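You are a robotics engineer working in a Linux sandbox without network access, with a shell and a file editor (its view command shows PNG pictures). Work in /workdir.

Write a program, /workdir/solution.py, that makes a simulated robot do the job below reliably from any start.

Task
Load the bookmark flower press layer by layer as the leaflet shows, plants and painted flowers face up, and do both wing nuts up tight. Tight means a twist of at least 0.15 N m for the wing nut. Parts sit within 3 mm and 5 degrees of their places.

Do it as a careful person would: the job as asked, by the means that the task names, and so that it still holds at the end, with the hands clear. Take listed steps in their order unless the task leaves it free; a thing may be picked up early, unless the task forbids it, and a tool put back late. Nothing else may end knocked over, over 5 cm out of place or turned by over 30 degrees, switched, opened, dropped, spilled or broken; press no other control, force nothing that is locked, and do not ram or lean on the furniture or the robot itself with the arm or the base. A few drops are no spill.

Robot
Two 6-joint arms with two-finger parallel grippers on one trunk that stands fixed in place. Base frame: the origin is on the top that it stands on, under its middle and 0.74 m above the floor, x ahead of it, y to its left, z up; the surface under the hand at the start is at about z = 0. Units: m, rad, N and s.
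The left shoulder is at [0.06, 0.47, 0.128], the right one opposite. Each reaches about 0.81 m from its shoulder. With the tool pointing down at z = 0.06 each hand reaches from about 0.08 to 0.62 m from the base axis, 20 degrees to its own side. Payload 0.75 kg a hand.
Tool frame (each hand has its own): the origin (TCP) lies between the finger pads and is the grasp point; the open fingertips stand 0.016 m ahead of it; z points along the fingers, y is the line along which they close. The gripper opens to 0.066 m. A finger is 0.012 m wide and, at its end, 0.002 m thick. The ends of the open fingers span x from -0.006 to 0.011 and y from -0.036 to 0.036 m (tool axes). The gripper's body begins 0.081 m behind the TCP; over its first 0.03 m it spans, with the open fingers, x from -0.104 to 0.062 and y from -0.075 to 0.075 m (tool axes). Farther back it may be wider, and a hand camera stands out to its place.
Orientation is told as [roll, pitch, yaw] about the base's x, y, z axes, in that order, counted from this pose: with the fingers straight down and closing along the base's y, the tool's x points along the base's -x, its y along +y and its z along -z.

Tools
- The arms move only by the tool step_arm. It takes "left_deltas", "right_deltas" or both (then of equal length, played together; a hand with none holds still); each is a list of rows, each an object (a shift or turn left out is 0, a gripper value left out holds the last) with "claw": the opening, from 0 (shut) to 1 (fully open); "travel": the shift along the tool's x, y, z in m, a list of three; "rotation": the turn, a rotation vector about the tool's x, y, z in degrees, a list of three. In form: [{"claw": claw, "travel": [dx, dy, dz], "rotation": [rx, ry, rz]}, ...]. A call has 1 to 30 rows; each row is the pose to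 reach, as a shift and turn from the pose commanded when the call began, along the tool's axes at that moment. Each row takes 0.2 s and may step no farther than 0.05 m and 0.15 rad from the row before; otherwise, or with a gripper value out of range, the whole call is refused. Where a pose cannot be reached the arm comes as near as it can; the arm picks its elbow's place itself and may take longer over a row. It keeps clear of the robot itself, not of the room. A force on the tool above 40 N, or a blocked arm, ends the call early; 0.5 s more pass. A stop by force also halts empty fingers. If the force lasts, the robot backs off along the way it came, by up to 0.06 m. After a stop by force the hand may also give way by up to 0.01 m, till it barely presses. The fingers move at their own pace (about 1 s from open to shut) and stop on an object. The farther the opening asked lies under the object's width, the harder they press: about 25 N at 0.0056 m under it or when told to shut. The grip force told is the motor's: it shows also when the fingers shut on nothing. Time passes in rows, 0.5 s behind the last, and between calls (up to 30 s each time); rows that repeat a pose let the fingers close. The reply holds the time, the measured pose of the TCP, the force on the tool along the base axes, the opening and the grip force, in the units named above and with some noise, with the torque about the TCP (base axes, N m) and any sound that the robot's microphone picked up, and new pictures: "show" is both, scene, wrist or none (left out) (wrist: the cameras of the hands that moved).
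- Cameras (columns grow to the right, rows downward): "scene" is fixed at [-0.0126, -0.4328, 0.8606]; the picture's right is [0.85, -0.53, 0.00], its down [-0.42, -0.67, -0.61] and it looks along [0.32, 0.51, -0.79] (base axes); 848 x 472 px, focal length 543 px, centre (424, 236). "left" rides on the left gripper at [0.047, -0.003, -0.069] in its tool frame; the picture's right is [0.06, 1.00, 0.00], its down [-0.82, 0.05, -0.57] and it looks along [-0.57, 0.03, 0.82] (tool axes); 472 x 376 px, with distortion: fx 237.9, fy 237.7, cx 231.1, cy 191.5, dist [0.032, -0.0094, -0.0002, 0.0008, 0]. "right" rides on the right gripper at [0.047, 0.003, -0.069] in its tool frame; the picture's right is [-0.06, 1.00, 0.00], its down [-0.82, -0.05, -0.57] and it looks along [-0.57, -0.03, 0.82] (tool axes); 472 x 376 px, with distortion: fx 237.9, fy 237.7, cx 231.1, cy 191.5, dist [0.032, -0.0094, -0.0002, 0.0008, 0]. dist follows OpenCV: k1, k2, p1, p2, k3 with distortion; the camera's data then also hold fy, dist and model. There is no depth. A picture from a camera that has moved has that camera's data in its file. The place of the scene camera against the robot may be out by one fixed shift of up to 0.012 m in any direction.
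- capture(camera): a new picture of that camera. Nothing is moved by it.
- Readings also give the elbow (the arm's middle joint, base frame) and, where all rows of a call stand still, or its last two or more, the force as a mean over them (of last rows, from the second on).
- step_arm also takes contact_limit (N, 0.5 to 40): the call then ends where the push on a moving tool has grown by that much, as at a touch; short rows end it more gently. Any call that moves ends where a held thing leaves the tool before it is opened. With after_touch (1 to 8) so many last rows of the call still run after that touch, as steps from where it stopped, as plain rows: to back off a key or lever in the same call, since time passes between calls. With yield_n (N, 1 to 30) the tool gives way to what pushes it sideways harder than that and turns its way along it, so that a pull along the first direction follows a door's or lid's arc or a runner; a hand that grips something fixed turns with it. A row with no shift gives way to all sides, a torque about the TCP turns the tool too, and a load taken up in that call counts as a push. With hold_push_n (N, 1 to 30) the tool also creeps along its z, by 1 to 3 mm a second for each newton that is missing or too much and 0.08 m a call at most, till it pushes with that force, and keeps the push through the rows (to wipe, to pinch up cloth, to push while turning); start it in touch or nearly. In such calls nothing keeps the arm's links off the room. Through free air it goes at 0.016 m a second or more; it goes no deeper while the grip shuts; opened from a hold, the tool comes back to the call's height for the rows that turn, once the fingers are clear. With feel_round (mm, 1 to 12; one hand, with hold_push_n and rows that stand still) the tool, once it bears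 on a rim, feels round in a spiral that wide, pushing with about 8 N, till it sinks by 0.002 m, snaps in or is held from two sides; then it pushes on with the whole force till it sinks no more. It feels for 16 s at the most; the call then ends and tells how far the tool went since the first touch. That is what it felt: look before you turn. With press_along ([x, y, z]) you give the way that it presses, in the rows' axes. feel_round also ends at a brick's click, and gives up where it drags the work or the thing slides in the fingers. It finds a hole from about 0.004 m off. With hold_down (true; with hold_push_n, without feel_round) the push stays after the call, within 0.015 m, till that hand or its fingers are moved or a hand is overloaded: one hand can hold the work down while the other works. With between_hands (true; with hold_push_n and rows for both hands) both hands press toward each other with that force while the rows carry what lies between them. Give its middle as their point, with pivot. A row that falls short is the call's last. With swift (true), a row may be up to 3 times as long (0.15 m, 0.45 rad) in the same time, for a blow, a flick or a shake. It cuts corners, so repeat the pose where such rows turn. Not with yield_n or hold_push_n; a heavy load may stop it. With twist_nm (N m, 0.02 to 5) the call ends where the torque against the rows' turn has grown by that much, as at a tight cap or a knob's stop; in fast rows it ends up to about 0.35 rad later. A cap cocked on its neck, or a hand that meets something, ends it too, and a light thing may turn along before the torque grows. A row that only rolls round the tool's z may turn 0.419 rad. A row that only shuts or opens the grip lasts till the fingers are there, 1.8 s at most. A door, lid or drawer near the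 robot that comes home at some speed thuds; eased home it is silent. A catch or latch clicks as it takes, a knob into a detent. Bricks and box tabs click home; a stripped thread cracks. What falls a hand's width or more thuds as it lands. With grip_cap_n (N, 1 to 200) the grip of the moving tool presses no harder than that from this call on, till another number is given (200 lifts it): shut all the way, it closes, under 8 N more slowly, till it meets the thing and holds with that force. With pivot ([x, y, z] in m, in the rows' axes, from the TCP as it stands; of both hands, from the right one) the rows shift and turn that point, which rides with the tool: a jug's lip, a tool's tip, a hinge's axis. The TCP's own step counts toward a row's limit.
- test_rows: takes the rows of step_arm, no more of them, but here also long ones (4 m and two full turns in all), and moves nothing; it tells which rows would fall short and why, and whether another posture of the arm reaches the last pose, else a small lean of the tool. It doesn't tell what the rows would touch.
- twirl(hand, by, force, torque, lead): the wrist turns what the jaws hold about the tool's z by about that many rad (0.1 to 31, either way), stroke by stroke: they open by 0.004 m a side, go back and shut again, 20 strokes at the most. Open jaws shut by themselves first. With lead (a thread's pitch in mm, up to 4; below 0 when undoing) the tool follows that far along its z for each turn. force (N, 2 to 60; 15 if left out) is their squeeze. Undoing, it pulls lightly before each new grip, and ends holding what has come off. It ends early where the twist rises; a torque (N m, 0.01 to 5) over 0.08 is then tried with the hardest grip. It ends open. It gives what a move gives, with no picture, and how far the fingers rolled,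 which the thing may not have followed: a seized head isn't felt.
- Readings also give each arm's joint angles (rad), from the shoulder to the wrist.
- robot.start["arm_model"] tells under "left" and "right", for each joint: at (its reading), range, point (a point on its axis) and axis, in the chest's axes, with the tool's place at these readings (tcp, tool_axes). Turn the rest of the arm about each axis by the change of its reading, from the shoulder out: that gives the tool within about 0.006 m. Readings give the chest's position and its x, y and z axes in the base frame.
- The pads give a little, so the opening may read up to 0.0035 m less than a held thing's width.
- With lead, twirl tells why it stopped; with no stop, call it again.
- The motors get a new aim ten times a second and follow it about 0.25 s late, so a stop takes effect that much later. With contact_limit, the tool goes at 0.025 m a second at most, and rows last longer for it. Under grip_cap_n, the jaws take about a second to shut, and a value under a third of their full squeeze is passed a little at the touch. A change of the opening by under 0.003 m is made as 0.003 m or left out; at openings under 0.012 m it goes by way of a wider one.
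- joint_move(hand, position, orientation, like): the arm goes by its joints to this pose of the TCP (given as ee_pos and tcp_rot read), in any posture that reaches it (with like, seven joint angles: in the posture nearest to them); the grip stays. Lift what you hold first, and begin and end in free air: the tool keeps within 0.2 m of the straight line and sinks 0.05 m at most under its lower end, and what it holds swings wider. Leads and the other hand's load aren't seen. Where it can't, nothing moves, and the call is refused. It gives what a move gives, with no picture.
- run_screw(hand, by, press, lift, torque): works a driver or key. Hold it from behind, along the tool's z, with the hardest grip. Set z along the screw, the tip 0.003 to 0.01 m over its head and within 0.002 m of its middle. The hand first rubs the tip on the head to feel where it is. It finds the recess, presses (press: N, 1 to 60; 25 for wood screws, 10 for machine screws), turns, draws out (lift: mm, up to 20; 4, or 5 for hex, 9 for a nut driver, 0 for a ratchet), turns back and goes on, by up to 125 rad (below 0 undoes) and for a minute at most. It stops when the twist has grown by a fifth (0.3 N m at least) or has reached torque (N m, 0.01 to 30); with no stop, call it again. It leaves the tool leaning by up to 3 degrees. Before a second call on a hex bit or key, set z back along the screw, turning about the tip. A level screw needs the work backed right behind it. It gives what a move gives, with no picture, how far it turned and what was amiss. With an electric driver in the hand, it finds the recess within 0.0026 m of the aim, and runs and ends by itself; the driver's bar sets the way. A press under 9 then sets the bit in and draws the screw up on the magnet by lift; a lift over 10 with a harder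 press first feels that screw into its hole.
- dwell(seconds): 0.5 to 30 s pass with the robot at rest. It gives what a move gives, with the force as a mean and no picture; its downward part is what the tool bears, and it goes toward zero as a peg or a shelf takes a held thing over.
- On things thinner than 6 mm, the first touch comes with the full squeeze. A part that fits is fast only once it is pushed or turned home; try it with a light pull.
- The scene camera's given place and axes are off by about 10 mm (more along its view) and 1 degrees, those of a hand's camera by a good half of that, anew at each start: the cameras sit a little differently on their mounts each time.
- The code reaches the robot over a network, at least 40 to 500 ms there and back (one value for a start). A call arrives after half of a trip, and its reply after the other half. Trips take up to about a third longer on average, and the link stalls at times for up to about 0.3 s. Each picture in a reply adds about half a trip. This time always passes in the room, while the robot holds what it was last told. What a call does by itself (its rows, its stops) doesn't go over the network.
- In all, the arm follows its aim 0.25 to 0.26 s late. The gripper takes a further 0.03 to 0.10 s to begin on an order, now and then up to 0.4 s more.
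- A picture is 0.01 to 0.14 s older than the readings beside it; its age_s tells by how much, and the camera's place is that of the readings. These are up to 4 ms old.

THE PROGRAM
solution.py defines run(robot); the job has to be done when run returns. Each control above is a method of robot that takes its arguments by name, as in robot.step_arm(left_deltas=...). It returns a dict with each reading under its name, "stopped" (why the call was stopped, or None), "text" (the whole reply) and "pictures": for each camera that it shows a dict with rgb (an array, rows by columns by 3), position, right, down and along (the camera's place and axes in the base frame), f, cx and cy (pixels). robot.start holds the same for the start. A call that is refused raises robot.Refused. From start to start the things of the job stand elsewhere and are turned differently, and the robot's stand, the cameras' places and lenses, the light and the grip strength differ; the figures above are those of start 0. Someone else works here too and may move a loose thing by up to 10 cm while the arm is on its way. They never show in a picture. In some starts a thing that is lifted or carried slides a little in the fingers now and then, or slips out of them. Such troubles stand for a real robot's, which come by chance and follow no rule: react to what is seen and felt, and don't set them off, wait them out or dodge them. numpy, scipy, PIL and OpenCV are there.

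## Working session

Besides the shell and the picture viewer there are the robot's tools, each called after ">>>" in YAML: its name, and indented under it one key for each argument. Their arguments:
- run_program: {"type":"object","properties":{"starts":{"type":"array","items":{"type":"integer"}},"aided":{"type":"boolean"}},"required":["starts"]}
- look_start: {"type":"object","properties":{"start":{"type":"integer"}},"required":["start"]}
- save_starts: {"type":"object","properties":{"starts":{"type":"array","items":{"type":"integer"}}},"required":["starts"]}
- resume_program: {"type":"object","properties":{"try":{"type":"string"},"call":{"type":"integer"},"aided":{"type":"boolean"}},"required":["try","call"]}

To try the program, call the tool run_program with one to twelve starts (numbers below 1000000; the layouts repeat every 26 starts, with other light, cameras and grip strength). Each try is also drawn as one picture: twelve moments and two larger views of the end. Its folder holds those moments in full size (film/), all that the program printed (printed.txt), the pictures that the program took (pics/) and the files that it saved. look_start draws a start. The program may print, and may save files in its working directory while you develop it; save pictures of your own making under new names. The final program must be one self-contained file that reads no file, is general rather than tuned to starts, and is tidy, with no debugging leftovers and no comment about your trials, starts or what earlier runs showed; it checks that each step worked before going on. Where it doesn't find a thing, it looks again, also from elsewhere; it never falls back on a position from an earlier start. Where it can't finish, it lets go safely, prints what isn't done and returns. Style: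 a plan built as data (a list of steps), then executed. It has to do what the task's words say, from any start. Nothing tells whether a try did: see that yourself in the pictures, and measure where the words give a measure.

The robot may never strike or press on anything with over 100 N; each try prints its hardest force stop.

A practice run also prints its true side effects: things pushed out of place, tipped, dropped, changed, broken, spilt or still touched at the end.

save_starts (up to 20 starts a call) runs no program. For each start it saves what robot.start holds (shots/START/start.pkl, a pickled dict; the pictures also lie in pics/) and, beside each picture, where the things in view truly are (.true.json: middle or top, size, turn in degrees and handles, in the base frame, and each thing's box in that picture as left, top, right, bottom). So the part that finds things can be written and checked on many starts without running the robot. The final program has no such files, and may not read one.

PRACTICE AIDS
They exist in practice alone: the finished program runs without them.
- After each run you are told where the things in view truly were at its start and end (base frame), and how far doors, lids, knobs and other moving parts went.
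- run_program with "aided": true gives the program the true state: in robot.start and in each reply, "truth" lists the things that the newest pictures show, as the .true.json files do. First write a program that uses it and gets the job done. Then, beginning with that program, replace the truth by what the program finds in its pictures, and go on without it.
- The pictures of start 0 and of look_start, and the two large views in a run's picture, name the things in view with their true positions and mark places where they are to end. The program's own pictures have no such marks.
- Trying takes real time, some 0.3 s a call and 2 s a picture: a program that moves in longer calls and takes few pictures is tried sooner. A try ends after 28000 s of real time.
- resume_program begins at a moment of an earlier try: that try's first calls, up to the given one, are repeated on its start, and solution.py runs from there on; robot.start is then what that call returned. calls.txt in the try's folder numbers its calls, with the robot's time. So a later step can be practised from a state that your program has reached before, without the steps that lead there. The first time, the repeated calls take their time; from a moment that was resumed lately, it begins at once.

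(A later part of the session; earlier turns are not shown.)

```bash
cd /workdir; cat src/m_job.py
```

```text
# ---------------------------------------------------------------- the workplace

class Grasp:
    """A way to take a part: by which arm, with the tool where, and how wide the fingers open and close."""

    def __init__(self, arm, tool, part_pose, width, opening, cost=0.0):
        self.arm, self.tool, self.width, self.opening, self.cost = arm, tool, width, opening, cost
        self.held = inverse(tool) @ part_pose


class Bench:
    """What is known of the things on the table, and looking for them."""

    FIRST_LOOKS = [((0.24, 0.27, 0.22), -0.3), ((0.3, 0.24, 0.25), -0.4), ((0.24, 0.33, 0.2), -0.15)]
    SEARCH_LOOKS = [((-0.04, 0.13, 0.17), -1.57, -0.1), ((-0.13, 0.27, 0.22), 0.0, -0.3),
                    ((-0.19, 0.12, 0.2), -1.57, -0.35), ((-0.17, 0.1, 0.2), 0.0, -0.3),
                    ((-0.01, 0.33, 0.2), -1.57, -0.2), ((0.05, 0.12, 0.2), -1.57, -0.3),
                    ((-0.17, 0.3, 0.2), -1.57, -0.3), ((-0.02, 0.24, 0.22), 0.0, -0.3)]

    def __init__(self, robot):
        self.rig = Rig(robot)
        self.arms = list(self.rig.arms.values())
        self.parts = []
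        self.press = None
        self.stack = []
        self.washers = set()
        self.nuts = {}
        self.busy = set()
        self.carried = self.brought = None
        self.retrying = False

    @property
    def stack_top(self):
        return BASE_TOP + sum(SHAPES[kind].height for kind in self.stack)

    @property
    def top_layer(self):
        return self.stack[-1] if self.stack else 'base'

    def bolt(self, end):
        """The tip of the bolt at the left (1) or right (-1) end of the press."""
        return apply(self.press, [end * HOLE_SPAN / 2, 0, BOLT_TOP - BASE_TOP])

    def own_arm(self, end):
        return next(arm for arm in self.arms if arm.side == end)

    def calibrate(self):
        for arm in sorted(self.arms, key=lambda a: -a.side * a.told[1, 3]):
            for (x, y, z), lean in self.FIRST_LOOKS:
                arm.reset_to(tool_at((x, y * arm.side, z), 0.0, lean))
                reply = self.rig.call('capture', camera=arm.hand)
                if arm.calibrate(reply):
                    self.note(arm.look(reply))
                    break
            else:
                raise Trouble(f'the {arm.hand} camera does not make out the mat')

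    # ------------------------------------------------------------ sharing the space

    def rest(self, arm):
        arm.over_to(tool_at((-0.08, 0.36 * arm.side, 0.19), 0.0), look=False)
        self.busy.discard(arm)

    def use(self, arm):
        """Sends the other arm out of the way."""
        for other in self.arms:
            if other is not arm and (other in self.busy or abs(other.pose[1, 3]) < 0.33):
                self.rest(other)
        self.busy.add(arm)

    def press_block(self):
        """The base with what lies on it, but for the last two millimetres, which things on it may reach down to."""
        return Block(self.press, (*-BASE.half, -BASE_TOP), (*BASE.half, self.stack_top - BASE_TOP - 0.002))

    def over_press(self, points, margin):
        return (np.abs(apply(inverse(self.press), points)[..., :2]) < BASE.half + margin).all(-1)

    def headroom(self, points):
        """How far the points stay over the table, the mat and the press."""
        floor = np.where((np.abs(points[:, :2]) < MAT_HALF + 0.001).all(1), MAT_TOP, 0.0)
        if self.press is not None:
            floor[self.over_press(points, 0.001)] = self.stack_top
        return float((points[:, 2] - floor).min())

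    def blocks(self, arm, without=None):
        """The things to keep clear of."""
        blocks = [LEAFLET, Block(arm.place, (-0.047, -0.047, 0), (0.047, 0.047, 0.06)),
                  Block(arm.place, (-0.022, -0.022, 0), (0.022, 0.022, 1.0))]
        if self.press is not None and without != 'press':
            blocks.append(self.press_block())
            for end in (-1, 1):
                top = np.array([0.017, 0.017, 0.015] if end in self.nuts else [0.004, 0.004, 0.001])
                blocks.append(Block(frame(None, self.bolt(end)), (*-top[:2], -BOLT_TOP), top))
        return blocks + [Block(part.pose, *part.shape.box) for part in self.parts if part is not without]

    def clearance(self, arm, tool, gap, without=None):
        points = arm.hull(tool, gap)
        return min(block.distance(points) for block in self.blocks(arm, without))

    def strain(self, arm, tool, gap, without=None):
        """What it costs to have the tool at a pose: nothing in easy reach and in the clear, endless if impossible."""
        slack = arm.slack(tool)
        if slack < 0.08:
            return np.inf
        room = min(self.clearance(arm, tool, gap, without), apply(tool, BODY)[:, 2].min() - RAIL_TOP)
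        return 3 * max(0.0, 0.4 - slack) + 150 * max(0.0, 0.005 - room) if room > 0.001 else np.inf

    # ------------------------------------------------------------ keeping track of things

    def loose(self, part):
        """Whether a sighting is of a loose part, not of the leaflet, the press or something on its bolts."""
        place, eye = part.pose[:3, 3], part.view.pose[:3, 3]
        if LEAFLET.distance(place[None]) < 0.005 or np.linalg.norm(place - eye) > 0.42:
            return False
        if self.press is None:
            return True
        sight = np.linspace(2 * place - eye, eye, 400)
        if part.shape in (WASHER, NUT):
            taken = self.washers if part.shape is WASHER else self.nuts
            seats = [np.r_[self.bolt(end)[:2], self.stack_top + 0.004] for end in taken]
        else:
            square = abs(wrap(yaw_of(part.pose) - yaw_of(self.press), np.pi)) < 0.1 and place[2] < BOLT_TOP - 0.002
            seats = [np.r_[self.press[:2, 3], self.stack_top]] * int(square)
        if any(np.linalg.norm(sight - seat, axis=1).min() < 0.009 for seat in seats):
            return False
        return self.press_block().distance(np.linspace(part.middle, eye, 60)) > 0

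    def note(self, view, kind=None):
        """Takes in the parts that a picture shows, in place of what was known of those spots."""
        finders = {'washer': [find_washers], 'wing nut': [find_nuts]}.get(kind, [find_slabs, find_washers])
        seen = [part for finder in finders for part in finder(view, (MAT_TOP + RAIL_TOP) / 2)]
        if self.press is None:
            self.press = next(find_presses(view, self.top_layer, self.stack_top), None)
        elif self.retrying:
            seen += [part for finder in finders for part in finder(view, BOARD_TOP)
                     if self.over_press(part.middle, 0.02) and all(np.linalg.norm(part.middle - other.middle) > 0.01 for other in seen)]
        seen = [part for part in seen if self.loose(part)]
        self.parts = seen + [old for old in self.parts if self.loose(old) and
                             all(np.linalg.norm((old.middle - new.middle)[:2]) > 0.015 for new in seen)]
        trace('noted', [(p.kind, np.round(p.pose[:3, 3] * 1e3).tolist()) for p in seen])
        return seen

    def search(self, found, what):
        """Looks round with both hands till found() holds."""
        for (x, y, z), heading, lean in self.SEARCH_LOOKS:
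            for arm in sorted(self.arms, key=lambda a: a not in self.busy):
                target = tool_at((x, y * arm.side, z), heading * arm.side, lean)
                if found():
                    return
                if arm.slack(target) > 0.1 and self.clearance(arm, target, FULL_GAP) > 0.01:
                    self.use(arm)
                    self.note(arm.over_to(target, claw=FULL_GAP), what)
        if not found():
            raise Trouble(f'no {what} is to be seen')

    def known(self, kind):
        self.search(lambda: any(part.kind == kind for part in self.parts), kind)
        return [part for part in self.parts if part.kind == kind]

    def find_press(self):
        self.search(lambda: self.press is not None, 'press')

    def see_press(self, view):
        """Measures the press anew by its top layer and its bolts; tells whether it was made out."""
        view = view.copy()
        for nut in self.nuts.values():
            NUT.hide(view, nut.pose)
        shape = THREADED_BOARD if self.washers else SHAPES[self.top_layer]
        known = shifted(self.press, [0, 0, self.stack_top - BASE_TOP])
        top, top_share, _ = fit_outline([view], shape, known, ON_MAT * [0.5, 0.5, 1, 1, 1, 0.4], (8, 4, 2))
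        if top_share < 0.6:
            wider = fit_outline([view], shape, known, ON_MAT, (24, 16, 8, 4, 2))
            top, top_share = max((top, top_share), wider[:2], key=lambda fit: fit[1])
        guess = flat_frame(*top[:2, 3], BASE_TOP, yaw_of(top))
        press, share, cover = fit_outline([view], Bolts(self.stack_top, self.washers), guess,
                                          ON_MAT * [0.12, 0.12, 1, 1, 1, 0.12], (3, 2, 1.5, 1.5))
        trace('press', top[:2, 3] * 1e3, '%.2f' % top_share, press[:2, 3] * 1e3, '%.2f %.2f' % (np.degrees(yaw_of(press)), share), np.sqrt(np.diag(cover))[[0, 1, 5]] * 1e3)
        if top_share < 0.4 or (share < 0.4 and not self.nuts):
            return False
        self.press = press if share >= 0.4 else guess
        for end, nut in self.nuts.items():
            nut.pose = frame(nut.pose[:3, :3], np.r_[self.bolt(end)[:2], nut.pose[2, 3]])
        return True

    def look_at_press(self, end=0):
        """A picture of the press from nearby, in which it is made out; searches where it has gone."""
        for attempt in range(6):
            self.find_press()
            sides = [end] if end else [-1, 1]
            looks = [(arm, tool_at(self.press[:3, 3] * [1, 1, 0] + [0, 0.045 * side, 0.14 + 0.01 * attempt],
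                                   -side * heading, -0.15))
                     for side in sides for arm in self.arms for heading in ((1.57, 0.8), (0.8, 0.0))[attempt % 2]]
            arm, tool = min(looks, key=lambda look: self.strain(*look, FULL_GAP) + 0.1 * (look[0] not in self.busy))
            self.use(arm)
            view = arm.over_to(tool, claw=FULL_GAP)
            if self.see_press(view):
                return view
            if attempt % 2:
                self.press = None
                self.note(view)
        raise Trouble('the press is not to be made out')

    def take_stock(self, kind, end):
        """After a mishap: forgets where the loose parts lay, and gives a new picture of the press."""
        self.parts = []
        view = self.look_at_press(end)
        self.note(view, kind)
        return view


# ---------------------------------------------------------------- layers and washers

class Loader(Bench):
    """Puts the flat parts over the bolts."""

    GRIP = {STRIP: 12, BOARD: 25, WASHER: 25}
    ENTRY = 0.0045

    def seat(self, arm, shape, end, bottom):
        """The pose of a flat part over the bolts, with its underside at this height."""
        if shape is not WASHER:
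            return shifted(self.press, [0, 0, bottom + shape.height - BASE_TOP]) @ flat_frame(0, 0, 0, (arm.side > 0) * np.pi)
        return flat_frame(*self.bolt(end)[:2], bottom + shape.height, -arm.side * np.pi / 4)

    def grasps(self, part, end):
        """The ways to take a flat part that let an arm both fetch it and put it over the bolts."""
        shape = part.shape
        if shape is WASHER:
            level = frame(turn(np.cross([0, 0, 1.0], part.pose[:3, 2])), part.pose[:3, 3])
            ways = [(level @ flat_frame(0, 0, 0, yaw), 0.0, 0.1 * abs(yaw)) for yaw in np.radians([0, 30, -30, 60, -60, 90, -90])]
            depth, opening = 0.005, 0.032
        else:
            offsets = (0.062, 0.075, 0.03) if shape is STRIP else (0.045, 0.062, 0.03, 0.08)
            ways = [(part.pose @ flat_frame(0, 0, 0, yaw), offset, 0.15 * rank)
                    for yaw in (0, np.pi) for rank, offset in enumerate(offsets)]
            depth, opening = 0.009, FULL_GAP
        view = part.view.copy()
        shape.hide(view, part.pose, 2)
        for (pose, offset, cost), lean, arm in itertools.product(ways, (0.0, 0.2, 0.35), self.arms):
            tool = pose @ tool_at((-offset, 0, -depth), 0.0, lean) @ frame(None, (-0.003, 0, -TIP))
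            tips = apply(tool, finger_points(opening, [0]))
            tool = shifted(tool, [0, 0, max(0.0, 0.0008 - self.headroom(tips))])
            grasp = Grasp(arm, tool, pose, 2 * shape.half[1], opening)
            low, high = (self.seat(arm, shape, end, z) @ inverse(grasp.held) for z in (self.stack_top, 0.1))
            swing = abs(wrap(yaw_of(low) - yaw_of(tool)))
            cost += lean + 0.1 * (arm not in self.busy) + max(0.0, swing - 1.2)
            cost += 8 * cluttered(view, np.c_[tips[:, :2], np.full(len(tips), pose[2, 3] - 0.003)])
            yield cost, grasp, (tool, shifted(tool, [0, 0, 0.08]), low, high)

    def best_grasp(self, part, options):
        """The cheapest of the options whose poses are in easy reach and clear of other things."""
        best = None
        for cost, grasp, poses in sorted(options, key=lambda option: option[0]):
            if best is not None and cost >= best.cost:
                break
            slack = 1.0
            for pose in poses:
                slack = min(slack, grasp.arm.slack(pose)) if slack > 0.08 else slack
            room = self.clearance(grasp.arm, grasp.tool, grasp.opening, part) if slack > 0.08 else 0.0
            grasp.cost = cost + 3 * max(0.0, 0.4 - slack) + 150 * max(0.0, 0.005 - room)
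            if room > 0.001 and (best is None or grasp.cost < best.cost):
                best = grasp
        return best

    def go_over(self, kind, end):
        """Brings a hand over a part of this kind, checks that it is still there, and gives the grasp for it."""
        for _ in range(8):
            choices = [(self.best_grasp(part, self.grasps(part, end)), part) for part in self.known(kind)]
            choices = [choice for choice in choices if choice[0] is not None]
            if not choices:
                raise Trouble(f'the {kind} lies where no hand can take it')
            grasp, part = min(choices, key=lambda c: c[0].cost - end * c[1].pose[1, 3])
            arm = grasp.arm
            self.use(arm)
            self.parts.remove(part)
            view = arm.over_to(shifted(grasp.tool, [0, 0, 0.08]), claw=grasp.opening)
            seen = [new for new in self.note(view, kind)
                    if new.kind == kind and np.linalg.norm((new.pose - part.pose)[:3, 3]) < 0.012]
            grasp = seen and self.best_grasp(seen[0], [o for o in self.grasps(seen[0], end) if o[1].arm is arm])
            if not grasp:
                continue
            pose = grasp.tool @ grasp.held
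            closer = arm.over_to(shifted(grasp.tool, [0, 0, 0.024]))
            if fit_outline([closer], part.shape, pose, ON_MAT, (5, 2))[1] > 0.5:
                pose, _ = fit_lying([view, closer], part.shape, pose)
                grasp.tool = pose @ inverse(grasp.held)
                trace('grasp', kind, arm.hand, pose[:3, 3] * 1e3, np.degrees(yaw_of(pose)), 'held', grasp.held[:3, 3] * 1e3, 'cost %.2f' % grasp.cost)
                self.parts.remove(seen[0])
                return grasp
        raise Trouble(f'the {kind} is not where it was seen')

    def close_on(self, grasp, force):
        """Lowers the open fingers round a part and shuts them."""
        arm, pose = grasp.arm, grasp.tool @ grasp.held
        tips = finger_points(grasp.opening, [0])[[1, 7]]
        arm.settle(shifted(grasp.tool, [0, 0, 0.02]), tips, (0.0015, 0.004, 0.04))
        arm.go(shifted(grasp.tool, [0, 0, 0.001]), pace=0.006)
        arm.settle(grasp.tool, tips, (0.001, 0.0008, 0.04), tries=6)
        if (apply(arm.pose, tips) - apply(grasp.tool, tips))[:, 2].mean() > 0.0025:
            raise Trouble('the fingers do not get down round the part')
        arm.grip(0.0, grip_cap_n=force)
        trace('gripped', arm.gap, 'off', difference(arm.pose, grasp.tool) * 1e3)
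        grasp.held = inverse(arm.pose) @ pose
        if abs(arm.gap - grasp.width + 0.001) > 0.0035:
            raise Trouble('the fingers did not close on the part')

    def see_held(self, grasp, shape, view):
        """Measures anew how a part sits in the fingers, since it may have slid."""
        if grasp.arm.gap < grasp.width - 0.005:
            raise Trouble('the part has slipped out of the fingers')
        held, share = fit_held(view, shape, grasp.held)
        trace('held', difference(held, grasp.held) * 1e3, '%.2f' % share)
        if share < 0.5:
            raise Trouble('the part in the fingers is not to be made out')
        moved = np.abs(apply(held, shape.holes) - apply(grasp.held, shape.holes)).max()
        grasp.held = held
        return moved

    def thread(self, grasp, shape, end):
        """Lowers a held part till the bolts are in its holes."""
        arm = grasp.arm

        def tool(bottom):
            return self.seat(arm, shape, end, bottom) @ inverse(grasp.held)

        for _ in range(6):
            if shape is WASHER and abs(grasp.held[0, 2]) > 0.35 + abs(grasp.tool[2, 0]):
                raise Trouble('the washer has tipped in the fingers')
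            aside = [0, 0, 0.03] if shape is WASHER else [-0.06, 0, 0.012]
            view = arm.over_to(shifted(tool(BOLT_TOP + 0.01), aside))
            self.see_held(grasp, shape, view)
            shape.hide(view, view.tool @ grasp.held)
            if not self.see_press(view):
                raise Trouble('the press is not where it was')
            arm.go(shifted(tool(BOLT_TOP + 0.01), [0, 0, aside[2]]))
            self.see_held(grasp, shape, arm.go_and_look(tool(BOLT_TOP + 0.007), pace=0.008))
            for _ in range(3):
                mouths = apply(grasp.held, shape.mouths())
                arm.settle(tool(BOLT_TOP - 0.001), mouths, (0.0005, 0.0015, 0.035), above=0.005)
                if self.see_held(grasp, shape, arm.look()) < 0.0006:
                    break
            arm.dip(mouths, BOLT_TOP - self.ENTRY)
            self.see_held(grasp, shape, arm.look())
            errors = apply(arm.pose @ grasp.held, shape.mouths()) - apply(tool(BOLT_TOP) @ grasp.held, shape.mouths())
            trace('entry', errors.ravel() * 1e3, 'pitch %.2f' % grasp.held[0, 2], arm.force)
            if errors[:, 2].max() < -0.0018 and np.linalg.norm(errors[:, :2], axis=1).max() < 0.0045:
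                return
            arm.rise(arm.pose[2, 3] + 0.012, pace=0.004)
        raise Trouble('the holes do not go over the bolts')

    def lower(self, grasp, shape, end):
        """Slides a part down the bolts till the fingers all but touch the stack, and lets it go."""
        arm = grasp.arm
        entered = self.seat(arm, shape, end, BOLT_TOP) @ inverse(grasp.held)
        if shape is WASHER:
            entered = shifted(arm.pose, ((entered - arm.pose) @ grasp.held)[:3, 3])
        lowest = min(apply(entered, finger_points(grasp.width, [0]))[:, 2].min(), BOLT_TOP)
        final = shifted(entered, [0, 0, self.stack_top + 0.0015 - lowest])
        way = arm.pose[2, 3] - final[2, 3]
        for left in np.linspace(way, 0, int(np.ceil(way / 0.013)) + 1)[1:]:
            arm.go(shifted(final, [0, 0, left]), pace=0.003)
            trace('lower', difference(arm.pose, final) * 1e3, arm.force)
        arm.grip(grasp.opening)

    def push_home(self, end):
        """Strokes down, with a fingertip on each side of the bolt, a washer that hangs on it; gives a new picture."""
        arm = self.own_arm(end)

        def tool(height):
            return tool_at((*self.bolt(end)[:2], height), -end * np.pi / 4) @ frame(None, (-0.003, 0, -TIP))

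        self.use(arm)
        arm.over_to(tool(BOLT_TOP + 0.015), claw=0.013)
        arm.settle(tool(BOLT_TOP + 0.012), limits=(0.001, 0.003, 0.05), tries=8)
        arm.go(tool(self.stack_top + WASHER.height + 0.001), pace=0.002)
        trace('pushed home', difference(arm.pose, tool(self.stack_top + WASHER.height)) * 1e3, arm.force)
        arm.grip(0.032)
        return arm.go_and_look(tool(TRAVEL_HEIGHT - TIP), pace=0.015)

    def put_back(self, grasp):
        """Lays a held part down where it was taken from."""
        grasp.arm.over_to(shifted(grasp.tool, [0, 0, 0.02]), look=False)
        grasp.arm.go(shifted(grasp.tool, [0, 0, 0.001]), pace=0.004)

    def lies_in_place(self, view, kind, end):
        """Whether a picture shows the part flat on the stack, round the bolts."""
        shape = SHAPES[kind]
        wanted = self.seat(self.arms[0], shape, end, self.stack_top)
        pose, share, _ = fit_outline([view], shape, wanted, ON_MAT * [0.1, 0.1, 1, 1, 1, 0.1], (4, 3, 2, 1.5))
        errors = apply(pose, shape.holes) - apply(wanted, shape.holes)
        trace('in place?', errors.ravel() * 1e3, '%.2f' % share, shape is WASHER or (slab_kind(view, pose), is_grained(view, pose)))
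        if np.abs(errors).max() > 0.0035:
            return False
        if shape is WASHER:
            return share > 0.5
        return share > 0.35 and slab_kind(view, pose) == kind and not (kind == 'card' and is_grained(view, pose))

    def count_in(self, view, kind, end):
        """Counts a part as done if it lies in its place, a washer also after some help; tells whether it does."""
        if kind == 'washer' and not self.lies_in_place(view, kind, end):
            view = self.push_home(end)
        if not self.lies_in_place(view, kind, end):
            return False
        if kind == 'washer':
            self.washers.add(end)
        else:
            self.stack.append(kind)
        self.see_press(view)
        return True

    def lay(self, kind, end):
        """Puts a layer over both bolts, or a washer over the bolt at this end."""
        if self.retrying and self.count_in(self.take_stock(kind, end), kind, end):
            return
        shape = SHAPES[kind]
        self.find_press()
        grasp = self.go_over(kind, end)
        arm = grasp.arm
        self.close_on(grasp, self.GRIP[shape])
        self.carried = grasp
        self.see_held(grasp, shape, arm.go_and_look(shifted(arm.pose, [0, 0, 0.025]), pace=0.008))
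        self.thread(grasp, shape, end)
        self.carried = None
        self.lower(grasp, shape, end)
        view = arm.go_and_look(shifted(arm.pose, [0, 0, TRAVEL_HEIGHT - arm.pose[2, 3]]), pace=0.015)
        if not self.count_in(view, kind, end):
            raise Trouble(f'the {kind} does not lie in its place')
```

```bash
cd /workdir; cat src/n_nuts.py src/o_screw.py src/z_main.py
```

```text
# ---------------------------------------------------------------- standing the wing nuts up

class NutHandler(Loader):
    """Fetches a wing nut; one that lies on its side is first stood up, so that it can be taken from above."""

    WIDTH, OPENING = 0.0327, 0.045
    LEANS = np.radians([-38, -30, -15, 0, 15, 30, 38, 46])
    HEADINGS = np.radians(np.arange(0, 360, 30))
    SPOTS = [(x, side * y) for side in (-1, 1) for x, y in
             ((-0.11, 0.08), (-0.11, 0.125), (-0.135, 0.1), (-0.08, 0.135), (0.07, 0.11), (0.08, 0.05))]

    def measure_nut(self, end):
        """Looks closely and from two sides at the nut that lies handiest for this end, and gives it."""
        for _ in range(6):
            part = max(self.known('wing nut'), key=lambda nut: end * nut.pose[1, 3] + (nut.pose[2, 2] > 0.9))
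            self.parts.remove(part)
            choices = []
            for arm, heading in itertools.product(self.arms, self.HEADINGS):
                over = flat_frame(*part.middle, heading)
                looks = [over @ tool_at((0.015, 0, 0.05), 0.0, lean) for lean in (-0.3, 0.25)]
                cost = sum(self.strain(arm, look, self.OPENING) for look in looks) + 0.3 * (arm not in self.busy)
                choices.append((cost + 0.1 * abs(wrap(heading + arm.side)), arm, looks))
            cost, arm, looks = min(choices, key=lambda choice: choice[0])
            if cost == np.inf:
                raise Trouble('a wing nut lies where no hand can get over it')
            self.use(arm)
            sightings = []
            for look in looks:
                seen = self.note(arm.over_to(look, claw=self.OPENING), 'wing nut')
                sightings += [new for new in seen if np.linalg.norm((new.middle - part.middle)[:2]) < 0.025][:1]
                if not sightings:
                    break
            if len(sightings) == 2:
                nut = sightings[1]
                nut.views = [sighting.view for sighting in sightings]
                pose, share = fit_nut(nut.views, [guess for s in sightings for guess in [s.pose] + s.guesses[:4]])
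                trace('nut', pose[:3, 3] * 1e3, 'axis', pose[:3, 2], 'wings', pose[:3, 0], '%.2f' % share)
                if share > 0.55:
                    nut.pose = pose
                    return nut
        raise Trouble('the wing nut is not to be made out')

    def tip_grasp(self, arm, pose, flip, lean):
        """The grasp across the ends of both wings, with the fingers clear of the floor."""
        slope = np.arcsin(flip * pose[2, 0])
        askew = np.clip(slope, -0.25, 0.25) * (abs(pose[2, 2]) < 0.9)
        over = flat_frame(*apply(pose, [0, 0, NUT.GRIP_HEIGHT]), yaw_of(pose) - flip * np.pi / 2)
        over = over @ frame(turn([slope - askew, 0, 0])) @ frame(None, (0, 0, -self.WIDTH / 2 * abs(np.sin(askew))))
        if pose[2, 2] > 0.9 and lean == 0:
            deep, shallow = np.array([0, 0, TIP - 0.007]), np.array([0, 0, TIP - 0.004])
        else:
            deep, shallow = np.array([0.003, 0, TIP - 0.006]), np.array([0.003 + 0.005 * np.sign(lean), 0, TIP])
        for point in np.linspace(deep, shallow, 13):
            tool = over @ tool_at((0, 0, 0), 0.0, lean) @ frame(None, -point)
            if self.headroom(apply(tool, finger_points(self.WIDTH + 0.004, [0, 0.004]))) > 0.0004:
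                break
        grasp = Grasp(arm, tool, pose, self.WIDTH, self.OPENING, 150 * max(0.0, point[2] - TIP + 0.002))
        grasp.lean, grasp.flip = lean, flip
        return grasp

    def nut_grasps(self, nut):
        """The grasps of a nut that can be made, the easiest first."""
        view = nut.view.copy()
        NUT.hide(view, nut.pose, 2)
        grasps = []
        for arm, flip, lean in itertools.product(self.arms, (1, -1), self.LEANS):
            grasp = self.tip_grasp(arm, nut.pose, flip, lean)
            grasp.cost += self.strain(arm, grasp.tool, grasp.opening, nut) + 0.1 * (arm not in self.busy)
            if grasp.cost < np.inf and arm.slack(shifted(grasp.tool, [0, 0, 0.09])) > 0.05:
                grasp.cost += 4 * cluttered(view, apply(grasp.tool, finger_points(grasp.opening, [0, 0.004])))
                grasps.append(grasp)
        return sorted(grasps, key=lambda grasp: grasp.cost)

    @staticmethod
    def standing_lean(held):
        """The lean of the tool at which the nut in its fingers is upright."""
        return float(np.arctan2(-held[0, 2], -held[2, 2]))

    @staticmethod
    def set_down_pose(held, spot, heading, lean, gap):
        """The tool's pose with the held nut, or else the fingers, just over a spot of the mat."""
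        tool = tool_at((0, 0, 0), heading, lean)
        lowest = apply(tool, np.vstack([apply(held, NUT.points), finger_points(gap, [0])]))[:, 2].min()
        middle = apply(tool @ held, NUT.MIDDLE)
        return shifted(tool, [spot[0] - middle[0], spot[1] - middle[1], MAT_TOP + 0.0003 - lowest])

    def set_downs(self, grasp, nut, end, tilt):
        """The places where a nut can be put down at this tilt and be taken on from, the easiest first."""
        arm = grasp.arm
        wanted = wrap(self.standing_lean(grasp.held) + tilt)
        lean = float(np.clip(wanted, self.LEANS[0], self.LEANS[-1]))
        if abs(wanted - lean) > 0.4:
            return []
        others = [block for block in self.blocks(arm, nut)]
        places = []
        for spot, heading in itertools.product(self.spots, self.HEADINGS):
            if min(block.distance(np.array([[*spot, 0.015]])) for block in others) < 0.03:
                continue
            tool = self.set_down_pose(grasp.held, spot, heading, lean, self.WIDTH)
            cost = 4 * abs(wanted - lean) + self.strain(arm, tool, self.OPENING, nut)
            if cost == np.inf:
                continue
            if tilt == 0:
                onward = [(self.own_arm(end), tool_at((*spot, 0.028), heading + yaw)) for yaw in (0, np.pi)]
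            else:
                lying = tool @ frame(turn([0, lean - wanted, 0])) @ grasp.held
                lying[:3, 3] += [*spot, MAT_TOP + 0.007] - apply(lying, NUT.MIDDLE)
                onward = [(arm, way.tool) for flip in (1, -1) for steep in self.LEANS[[0, -1]]
                          for way in [self.tip_grasp(arm, lying, flip, steep)]
                          if abs(self.standing_lean(way.held)) < 1.0]
            cost += min((self.strain(hand, pose, self.OPENING, nut) for hand, pose in onward), default=np.inf)
            if cost < np.inf:
                places.append((cost + 0.1 * abs(wrap(yaw_of(tool) - yaw_of(grasp.tool))), spot, heading, lean))
        return sorted(places)

    def plan_shift(self, nut, grasps, end):
        """The grasp and the tilt for putting a nut down upright or, failing that, on its side in a handier way."""
        for tilts in ((0,), (np.pi / 2, -np.pi / 2)):
            options = []
            for grasp, tilt in itertools.product(grasps, tilts):
                wanted = wrap(self.standing_lean(grasp.held) + tilt)
                beyond = abs(wanted - np.clip(wanted, self.LEANS[0], self.LEANS[-1]))
                options.append((grasp.cost + 4 * beyond + 0.2 * abs(wanted), grasp, tilt))
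            for _, grasp, tilt in sorted(options, key=lambda option: option[0])[:6]:
                if self.set_downs(grasp, nut, end, tilt):
                    return grasp, tilt
        raise Trouble('a wing nut lies where no hand can take it')

    def take_nut(self, nut, grasp, force):
        """Picks the nut up; tells whether it was still where it had been measured."""
        arm = grasp.arm
        self.use(arm)
        self.parts.remove(nut)
        view = arm.over_to(shifted(grasp.tool, [0, 0, 0.03]), claw=grasp.opening)
        if fit_outline([view], NUT, nut.pose, 0.3 * NUT_SPREAD, (4, 3, 2, 2))[1] < 0.5:
            self.note(view, 'wing nut')
            return False
        pose, _, _ = fit_outline([view], NUT, nut.pose, np.array([0.002] * 2 + [0.0005] + [0.02] * 3), (4, 3, 2, 2))
        trace('take nut', arm.hand, 'lean', np.degrees(grasp.lean), 'moved', difference(pose, nut.pose) * 1e3, 'grip', apply(grasp.held, [0, 0, NUT.GRIP_HEIGHT]) * 1e3, grasp.cost)
        grasp.tool = pose @ inverse(grasp.held)
        self.close_on(grasp, force)
        self.carried = grasp
        self.see_held(grasp, NUT, arm.go_and_look(shifted(arm.pose, [0, 0, 0.025]), pace=0.008))
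        return True

    def put_nut_down(self, grasp, end, tilt):
        arm = grasp.arm
        for _ in range(5):
            places = self.set_downs(grasp, None, end, tilt) or self.set_downs(grasp, None, end, np.pi / 2) \
                or self.set_downs(grasp, None, end, -np.pi / 2)
            if not places:
                break
            cost, spot, heading, lean = places[0]
            trace('set down', spot, np.degrees([heading, lean, self.standing_lean(grasp.held), tilt]), cost)
            view = arm.over_to(shifted(self.set_down_pose(grasp.held, spot, heading, lean, self.WIDTH), [0, 0, 0.03]))
            self.see_held(grasp, NUT, view)
            NUT.hide(view, view.tool @ grasp.held)
            around = np.vstack([radius * circle(24)[0] for radius in (0.008, 0.016, 0.024)]) + [*spot, MAT_TOP]
            if cluttered(view, around) > 0.08:
                self.spots.remove(spot)
                continue
            tool = self.set_down_pose(grasp.held, spot, heading, lean, self.WIDTH)
            arm.go(shifted(tool, [0, 0, 0.001]), pace=0.005)
            arm.settle(tool, [apply(grasp.held, NUT.MIDDLE)], (0.003, 0.0005, 0.05), tries=6)
            self.carried = None
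            arm.grip(self.WIDTH + 0.006)
            arm.grip(self.OPENING)
            self.note(arm.go_and_look(shifted(arm.pose, [0, 0, 0.04]), pace=0.008), 'wing nut')
            return
        raise Trouble('there is no free spot for the wing nut')

    def fetch_nut(self, end):
        """Ends with a nut held upright, from above, by the arm on that side."""
        self.spots = list(self.SPOTS)
        for _ in range(8):
            nut = self.measure_nut(end)
            if nut.pose[2, 2] > 0.995 and min(np.linalg.norm((nut.middle - self.bolt(e))[:2]) for e in (-1, 1)) < 0.003:
                raise Trouble('the wing nut stands on a bolt already')
            grasps = self.nut_grasps(nut)
            ready = [grasp for grasp in grasps if grasp.arm.side == end and grasp.lean == 0 and grasp.cost < 1.0]
            if ready and nut.pose[2, 2] > 0.98:
                if self.take_nut(nut, ready[0], 25):
                    return ready[0]
                continue
            grasp, tilt = self.plan_shift(nut, grasps, end)
            if self.take_nut(nut, grasp, 10):
                self.put_nut_down(grasp, end, tilt)
        raise Trouble('the wing nut does not come to stand upright')


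# ---------------------------------------------------------------- doing the wing nuts up

class Screwed:
    """A wing nut on its bolt: the arm that turns it, its pose, and the angle it has been turned by."""

    PITCH = 0.001
    FREE_HEIGHT = BOLT_TOP - 0.0018

    def __init__(self, arm, pose):
        self.arm, self.pose = arm, flat_frame(*pose[:3, 3], yaw_of(pose))
        self.turned = max(0.0, 2 * np.pi * (self.FREE_HEIGHT - pose[2, 3]) / self.PITCH)

    def turn(self, angle):
        self.turned += angle
        self.pose = self.pose @ flat_frame(0, 0, -self.PITCH * angle / (2 * np.pi), -angle)


class Fastener(NutHandler):
    """Starts a wing nut on its bolt, then runs it down and tightens it while the other hand holds the press.

    The nut is run down by the ends of its wings. That grip twists out before the nut is tight, so for the
    last part the fingers stand between the wings and push their faces.
    """

    PUSH_GAP, CLEAR_GAP, FINGER_MIDDLE, PUSH_ANGLE = 0.018, 0.043, 0.002, 0.75
    TOOL_OVER_NUT = 0.0208
    ROLL, FAST, SLOW = 2.6, 0.41, 0.14
    SQUARE = 0.035
    SNUG, TIGHT = 0.12, 0.36

    def over_bolt(self, arm, end, roll):
        """The tool straight down over a bolt, with its last joint at this angle."""
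        place = (*self.bolt(end)[:2], 0.09)
        joints = arm.joints_for(tool_at(place, 0.0))
        if joints is None:
            raise Trouble(f'the {arm.hand} hand cannot reach its bolt')
        joints[5] = arm.clockwise * roll
        return tool_at(place, yaw_of(arm.pose_at(joints)) + np.pi)

    def set_on_bolt(self, grasp, end):
        """Lowers a held nut onto the bolt's tip; tells whether it sits there, and square."""
        arm = grasp.arm

        def tool(bottom):
            yaw = yaw_of(self.over_bolt(arm, end, -self.ROLL) @ grasp.held)
            return flat_frame(*self.bolt(end)[:2], bottom, yaw) @ inverse(grasp.held)

        if angle_between(grasp.held[:3, 2], [0, 0, -1]) > 0.09:
            raise Trouble('the wing nut has tipped in the fingers')
        view = arm.over_to(tool(BOLT_TOP + 0.035))
        self.see_held(grasp, NUT, view)
        NUT.hide(view, view.tool @ grasp.held)
        if not self.see_press(view):
            raise Trouble('the press is not where it was')
        self.see_held(grasp, NUT, arm.go_and_look(tool(BOLT_TOP + 0.007), pace=0.008))
        for _ in range(3):
            mouths = apply(grasp.held, NUT.mouths())
            arm.settle(tool(BOLT_TOP), mouths, (0.0005, 0.0015, 0.018), above=0.004)
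            if self.see_held(grasp, NUT, arm.look()) < 0.0006:
                break
        arm.dip(mouths, Screwed.FREE_HEIGHT)
        self.see_held(grasp, NUT, arm.look())
        pose = arm.pose @ grasp.held
        error = pose[:3, 3] - self.bolt(end)
        trace('dipped', error * 1e3, pose[:2, 2] * 1e3, arm.force)
        return error[2] < -0.0007 and np.linalg.norm(error[:2]) < 0.002 and np.linalg.norm(pose[:2, 2]) < self.SQUARE

    def start_nut(self, grasp, end):
        """Sets a held nut on its bolt, gives it most of a turn and lets go."""
        arm = grasp.arm
        self.use(arm)
        for _ in range(5):
            if self.set_on_bolt(grasp, end):
                self.carried, self.brought, before = None, grasp, arm.roll
                self.see_held(grasp, NUT, arm.look(arm.roll_to(self.ROLL, 0.25, show=True)))
                nut = self.nuts[end] = Screwed(arm, arm.pose @ grasp.held)
                nut.turned = arm.roll - before
                trace('started', (nut.pose[:3, 3] - self.bolt(end)) * 1e3, (arm.pose @ grasp.held)[:2, 2] * 1e3, arm.force, arm.twist)
                arm.grip(self.CLEAR_GAP)
                return nut
            arm.rise(arm.pose[2, 3] + 0.012, pace=0.004)
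        raise Trouble('the wing nut does not go onto its bolt')

    def steady_press(self, end):
        """The hand on the other side takes the top board by its end."""
        arm = self.own_arm(-end)
        top = shifted(self.press, [0, 0, self.stack_top - BASE_TOP]) @ flat_frame(0, 0, 0, (end < 0) * np.pi)
        tools = [top @ tool_at((-0.075, 0, -0.009), 0.0, lean) @ frame(None, (-0.003, 0, 0.004 - TIP))
                 for lean in (0.75, 0.6, 0.45)]
        tool = min(tools, key=lambda pose: self.strain(arm, pose, FULL_GAP, 'press'))
        self.busy.add(arm)
        before = self.press
        if not self.see_press(arm.over_to(shifted(tool, [0, 0, 0.035]), claw=FULL_GAP)):
            raise Trouble('the press is not where it was')
        moved = self.press @ inverse(before)
        self.close_on(Grasp(arm, moved @ tool, moved @ top, 2 * BOARD.half[1], FULL_GAP), 25)
        arm.bear_down(0.015)

    @staticmethod
    def see_nut_on_bolt(views, guess):
        """The pose of a nut that stands on a bolt near the guess; None where there is none."""
        spread = np.array([0.002, 0.002, 0.0015, 0.004, 0.004, 0.15])
        fits = [fit_outline(views, NUT, guess, spread, (6, 4, 3, 2, 2))[:2]]
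        turned = [guess @ flat_frame(0, 0, 0, yaw) for yaw in np.arange(0, np.pi, 0.1)]
        for view in views[::-1]:
            if max(fit[1] for fit in fits) < 0.7:
                fits.append(fit_outline(views, NUT, NUT.slide(view, turned, 25), 2 * spread, (6, 4, 3, 2, 2))[:2])
        pose, share = max(fits, key=lambda fit: fit[1])
        trace('on bolt', pose[:3, 3] * 1e3, 'off', (pose - guess)[:3, 3] * 1e3, '%.0f' % np.degrees(wrap(yaw_of(pose) - yaw_of(guess), np.pi)), ['%.2f' % fit[1] for fit in fits])
        return flat_frame(*pose[:3, 3], yaw_of(pose)) if share > 0.45 and is_brass(views[-1], pose) else None

    def come_round(self, nut, across, lowest, offset=0.0):
        """Opens the hand and winds it round to the first angle above lowest at which it meets the wings.

        across is the angle from the wings to the tool's x, and offset where along that x the nut is to be.
        """
        arm = nut.arm
        first = arm.look()
        for _ in range(3):
            roll = lowest + (arm.roll + yaw_of(arm.pose) - yaw_of(nut.pose) - across - lowest) % np.pi
            view = arm.look(arm.roll_to(roll, self.FAST, claw=self.CLEAR_GAP, show=True))
            pose = self.see_nut_on_bolt([first, view], nut.pose)
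            if pose is None:
                first = arm.look(arm.roll_to(roll - 2 * np.sign(roll), self.FAST, show=True))
                continue
            nut.pose = pose
            askew = wrap(yaw_of(pose) + across - yaw_of(arm.pose), np.pi)
            if abs(askew) < 0.15:
                tool = tool_at(pose[:3, 3] + [0, 0, self.TOOL_OVER_NUT], yaw_of(arm.pose) + np.pi + askew)
                aim = arm.aim
                arm.settle(tool @ frame(None, (-offset, 0, 0)), [(0, 0, 0.009)], (0.0013, 0.002, 0.05), tries=8)
                if arm.aim is not aim:
                    arm.bear_down(0.0)
                return
        raise Trouble('the wing nut does not stand on its bolt')

    def stroke(self, nut, angle, pace, **options):
        """Shuts the fingers on the ends of the wings and turns them; tells whether the nut went along freely."""
        arm, before = nut.arm, nut.arm.roll
        try:
            arm.roll_to(before + angle, pace, hold=1, claw=0.0, **options)
            free = abs(arm.gap - self.WIDTH) < 0.004
        except Trouble:
            free = False
        nut.turn(arm.roll - before)
        trace('stroke', '%.2f of %.2f' % (arm.roll - before, angle), 'turned %.1f' % nut.turned, free, 'twist %.2f' % arm.twist, 'gap %.1f' % (arm.gap * 1e3), arm.force)
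        if not free:
            arm.grip(self.CLEAR_GAP)
        return free

    def run_down(self, nut):
        """Turns a nut till it bears; tells whether it is then down on its washer, rather than jammed higher up."""
        seat, stopped_at = self.stack_top + WASHER.height, -np.inf
        for _ in range(30):
            self.come_round(nut, np.pi / 2, -self.ROLL)
            wary = nut.turned < max(10, stopped_at + 1) or nut.pose[2, 3] < seat + 0.001
            if not self.stroke(nut, self.ROLL - nut.arm.roll, self.SLOW if wary else self.FAST, twist_nm=self.SNUG):
                if nut.pose[2, 3] < seat + 0.0015:
                    return True
                if nut.turned < stopped_at + 1:
                    return False
                stopped_at = nut.turned
        raise Trouble('the wing nut does not run down')

    def back_off(self, nut, end):
        """Unscrews a jammed nut and lifts it off its bolt; gives the grasp on it."""
        arm, grasp = nut.arm, self.brought
        for _ in range(20):
            self.come_round(nut, np.pi / 2, self.ROLL + 0.2 - np.pi)
            angle = arm.roll + self.ROLL
            if -0.5 < nut.turned - angle < 1.5:
                angle = nut.turned - 1.5
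            if self.stroke(nut, -angle, 0.25) and nut.turned < 0:
                grasp.held = inverse(arm.pose) @ nut.pose
                self.carried = grasp
                del self.nuts[end]
                arm.rise(arm.pose[2, 3] + 0.012, pace=0.003)
                self.own_arm(-end).grip(FULL_GAP)
                self.see_held(grasp, NUT, arm.look())
                return grasp
        raise Trouble('the jammed wing nut does not come off')

    def wrench(self, arm):
        """Turns on in small steps till the twist is reached; gives the twist that the nut has borne twice."""
        twists = [0.0, 0.0]
        while min(twists[-2:]) < self.TIGHT and len(twists) < 20 and arm.roll < self.ROLL + 0.3:
            arm.swivel(0.03 if twists[-1] < self.TIGHT else 0.002, self.FINGER_MIDDLE, 0.015)
            twists.append(arm.twist)
            trace('wrench', 'roll %.3f' % arm.roll, 'lag', (arm.aim - arm.joints) * 1e3, 'twist %.2f' % arm.twist, 'gap %.1f' % (arm.gap * 1e3), arm.force)
        return min(twists[-2:])

    def tighten(self, nut):
        """Pushes the faces of the wings round till the nut is tight; gives the twist."""
        arm = nut.arm
        for _ in range(8):
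            self.come_round(nut, 0.0, -self.ROLL, self.FINGER_MIDDLE)
            arm.grip(self.PUSH_GAP)
            before = arm.roll
            try:
                arm.swivel(self.ROLL - before, self.FINGER_MIDDLE, 0.06, twist_nm=self.SNUG)
                bears = arm.twist > self.SNUG + 0.05
            except Trouble:
                bears = True
            twist = self.wrench(arm) if bears else 0.0
            nut.turn(max(0.0, arm.roll - before - self.PUSH_ANGLE))
            trace('pushed', '%.2f' % (arm.roll - before), twist)
            arm.grip(self.CLEAR_GAP)
            if twist >= self.TIGHT:
                return twist
        raise Trouble('the wing nut does not come tight')

    def return_to_nut(self, end):
        """Looks whether a nut stands on this bolt, and if so brings the open hand down round it."""
        arm, known = self.own_arm(end), self.nuts.pop(end, None)
        self.use(arm)
        for rolls in ((-1.5, 1.5), (-2.5, 0.5))[:2 if known else 1]:
            views = [arm.over_to(shifted(self.over_bolt(arm, end, rolls[0]), [0, 0, 0.02]), claw=self.CLEAR_GAP),
                     arm.look(arm.roll_to(rolls[1], self.FAST, show=True))]
            guess = known.pose if known else flat_frame(*self.bolt(end)[:2], Screwed.FREE_HEIGHT, 0.0)
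            pose = self.see_nut_on_bolt(views, guess)
            if pose is not None:
                nut = self.nuts[end] = known or Screwed(arm, pose)
                nut.pose = pose
                arm.go(frame(arm.pose[:3, :3], pose[:3, 3] + [0, 0, self.TOOL_OVER_NUT]), pace=0.006)
                arm.bear_down(0.0)
                return nut
        return None

    def let_go(self):
        """Opens both hands where they are and lifts them clear."""
        for arm in self.arms:
            arm.grip(FULL_GAP)
        for arm in self.arms:
            arm.rise(TRAVEL_HEIGHT + 0.01, pace=0.015)

    def fasten(self, kind, end):
        """Does the wing nut at this end up tight, fetching it first if it is not on its bolt yet."""
        if self.retrying:
            self.take_stock(kind, end)
        nut = self.return_to_nut(end) if self.retrying or end in self.nuts else None
        nut = nut or self.start_nut(self.fetch_nut(end), end)
        for _ in range(4):
            self.steady_press(end)
            if self.run_down(nut):
                twist = self.tighten(nut)
                self.let_go()
                self.see_press(nut.arm.look())
                print(f'The {nut.arm.hand} wing nut is tight with {twist:.2f} N m.')
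                return
            nut = self.start_nut(self.back_off(nut, end), end)
        raise Trouble('the wing nut jams on its bolt')


# ---------------------------------------------------------------- the job

RIGHT, LEFT = -1, 1

PLAN = [
    ('lay', 'card', 0),
    ('lay', 'pansy sheet', 0),
    ('lay', 'blotter', 0),
    ('lay', 'card', 0),
    ('lay', 'fern sheet', 0),
    ('lay', 'blotter', 0),
    ('lay', 'top board', 0),
    ('lay', 'washer', RIGHT),
    ('lay', 'washer', LEFT),
    ('fasten', 'wing nut', RIGHT),
    ('fasten', 'wing nut', LEFT),
    ('fasten', 'wing nut', RIGHT),
]


class Job(Fastener):
    """Carries the steps out, and takes a step up again after a mishap."""

    TRIES = 7

    def free_hands(self):
        """Puts down what is still held, then opens the hands and lifts them."""
        grasp, self.carried = self.carried, None
        if grasp is not None and grasp.arm.gap > grasp.width - 0.005:
            self.put_back(grasp)
        self.let_go()

    def carry_out(self, action, kind, end):
        for attempt in range(self.TRIES):
            try:
                self.retrying = attempt > 0
                if self.retrying:
                    self.free_hands()
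                return getattr(self, action)(kind, end)
            except Trouble as trouble:
                trace('TROUBLE', trouble)
                show_truth('')
                print(f'{kind}: {trouble}')
        raise Trouble(f'the {kind} did not go into its place')


def run(robot):
    job = Job(robot)
    left = list(PLAN)
    try:
        job.calibrate()
        while left:
            trace('=== STEP', left[0])
            job.carry_out(*left[0])
            show_truth('press', left[0][1])
            left.pop(0)
            save_state(job, len(PLAN) - len(left))
    except Trouble as trouble:
        print(f'Stopped, since {trouble}. Not done:', ', '.join(f'{action} {kind}' for action, kind, _ in left))
    try:
        job.free_hands()
        for arm in job.arms:
            job.rest(arm)
    except Trouble as trouble:
        print(f'The hands may not be clear: {trouble}')
```

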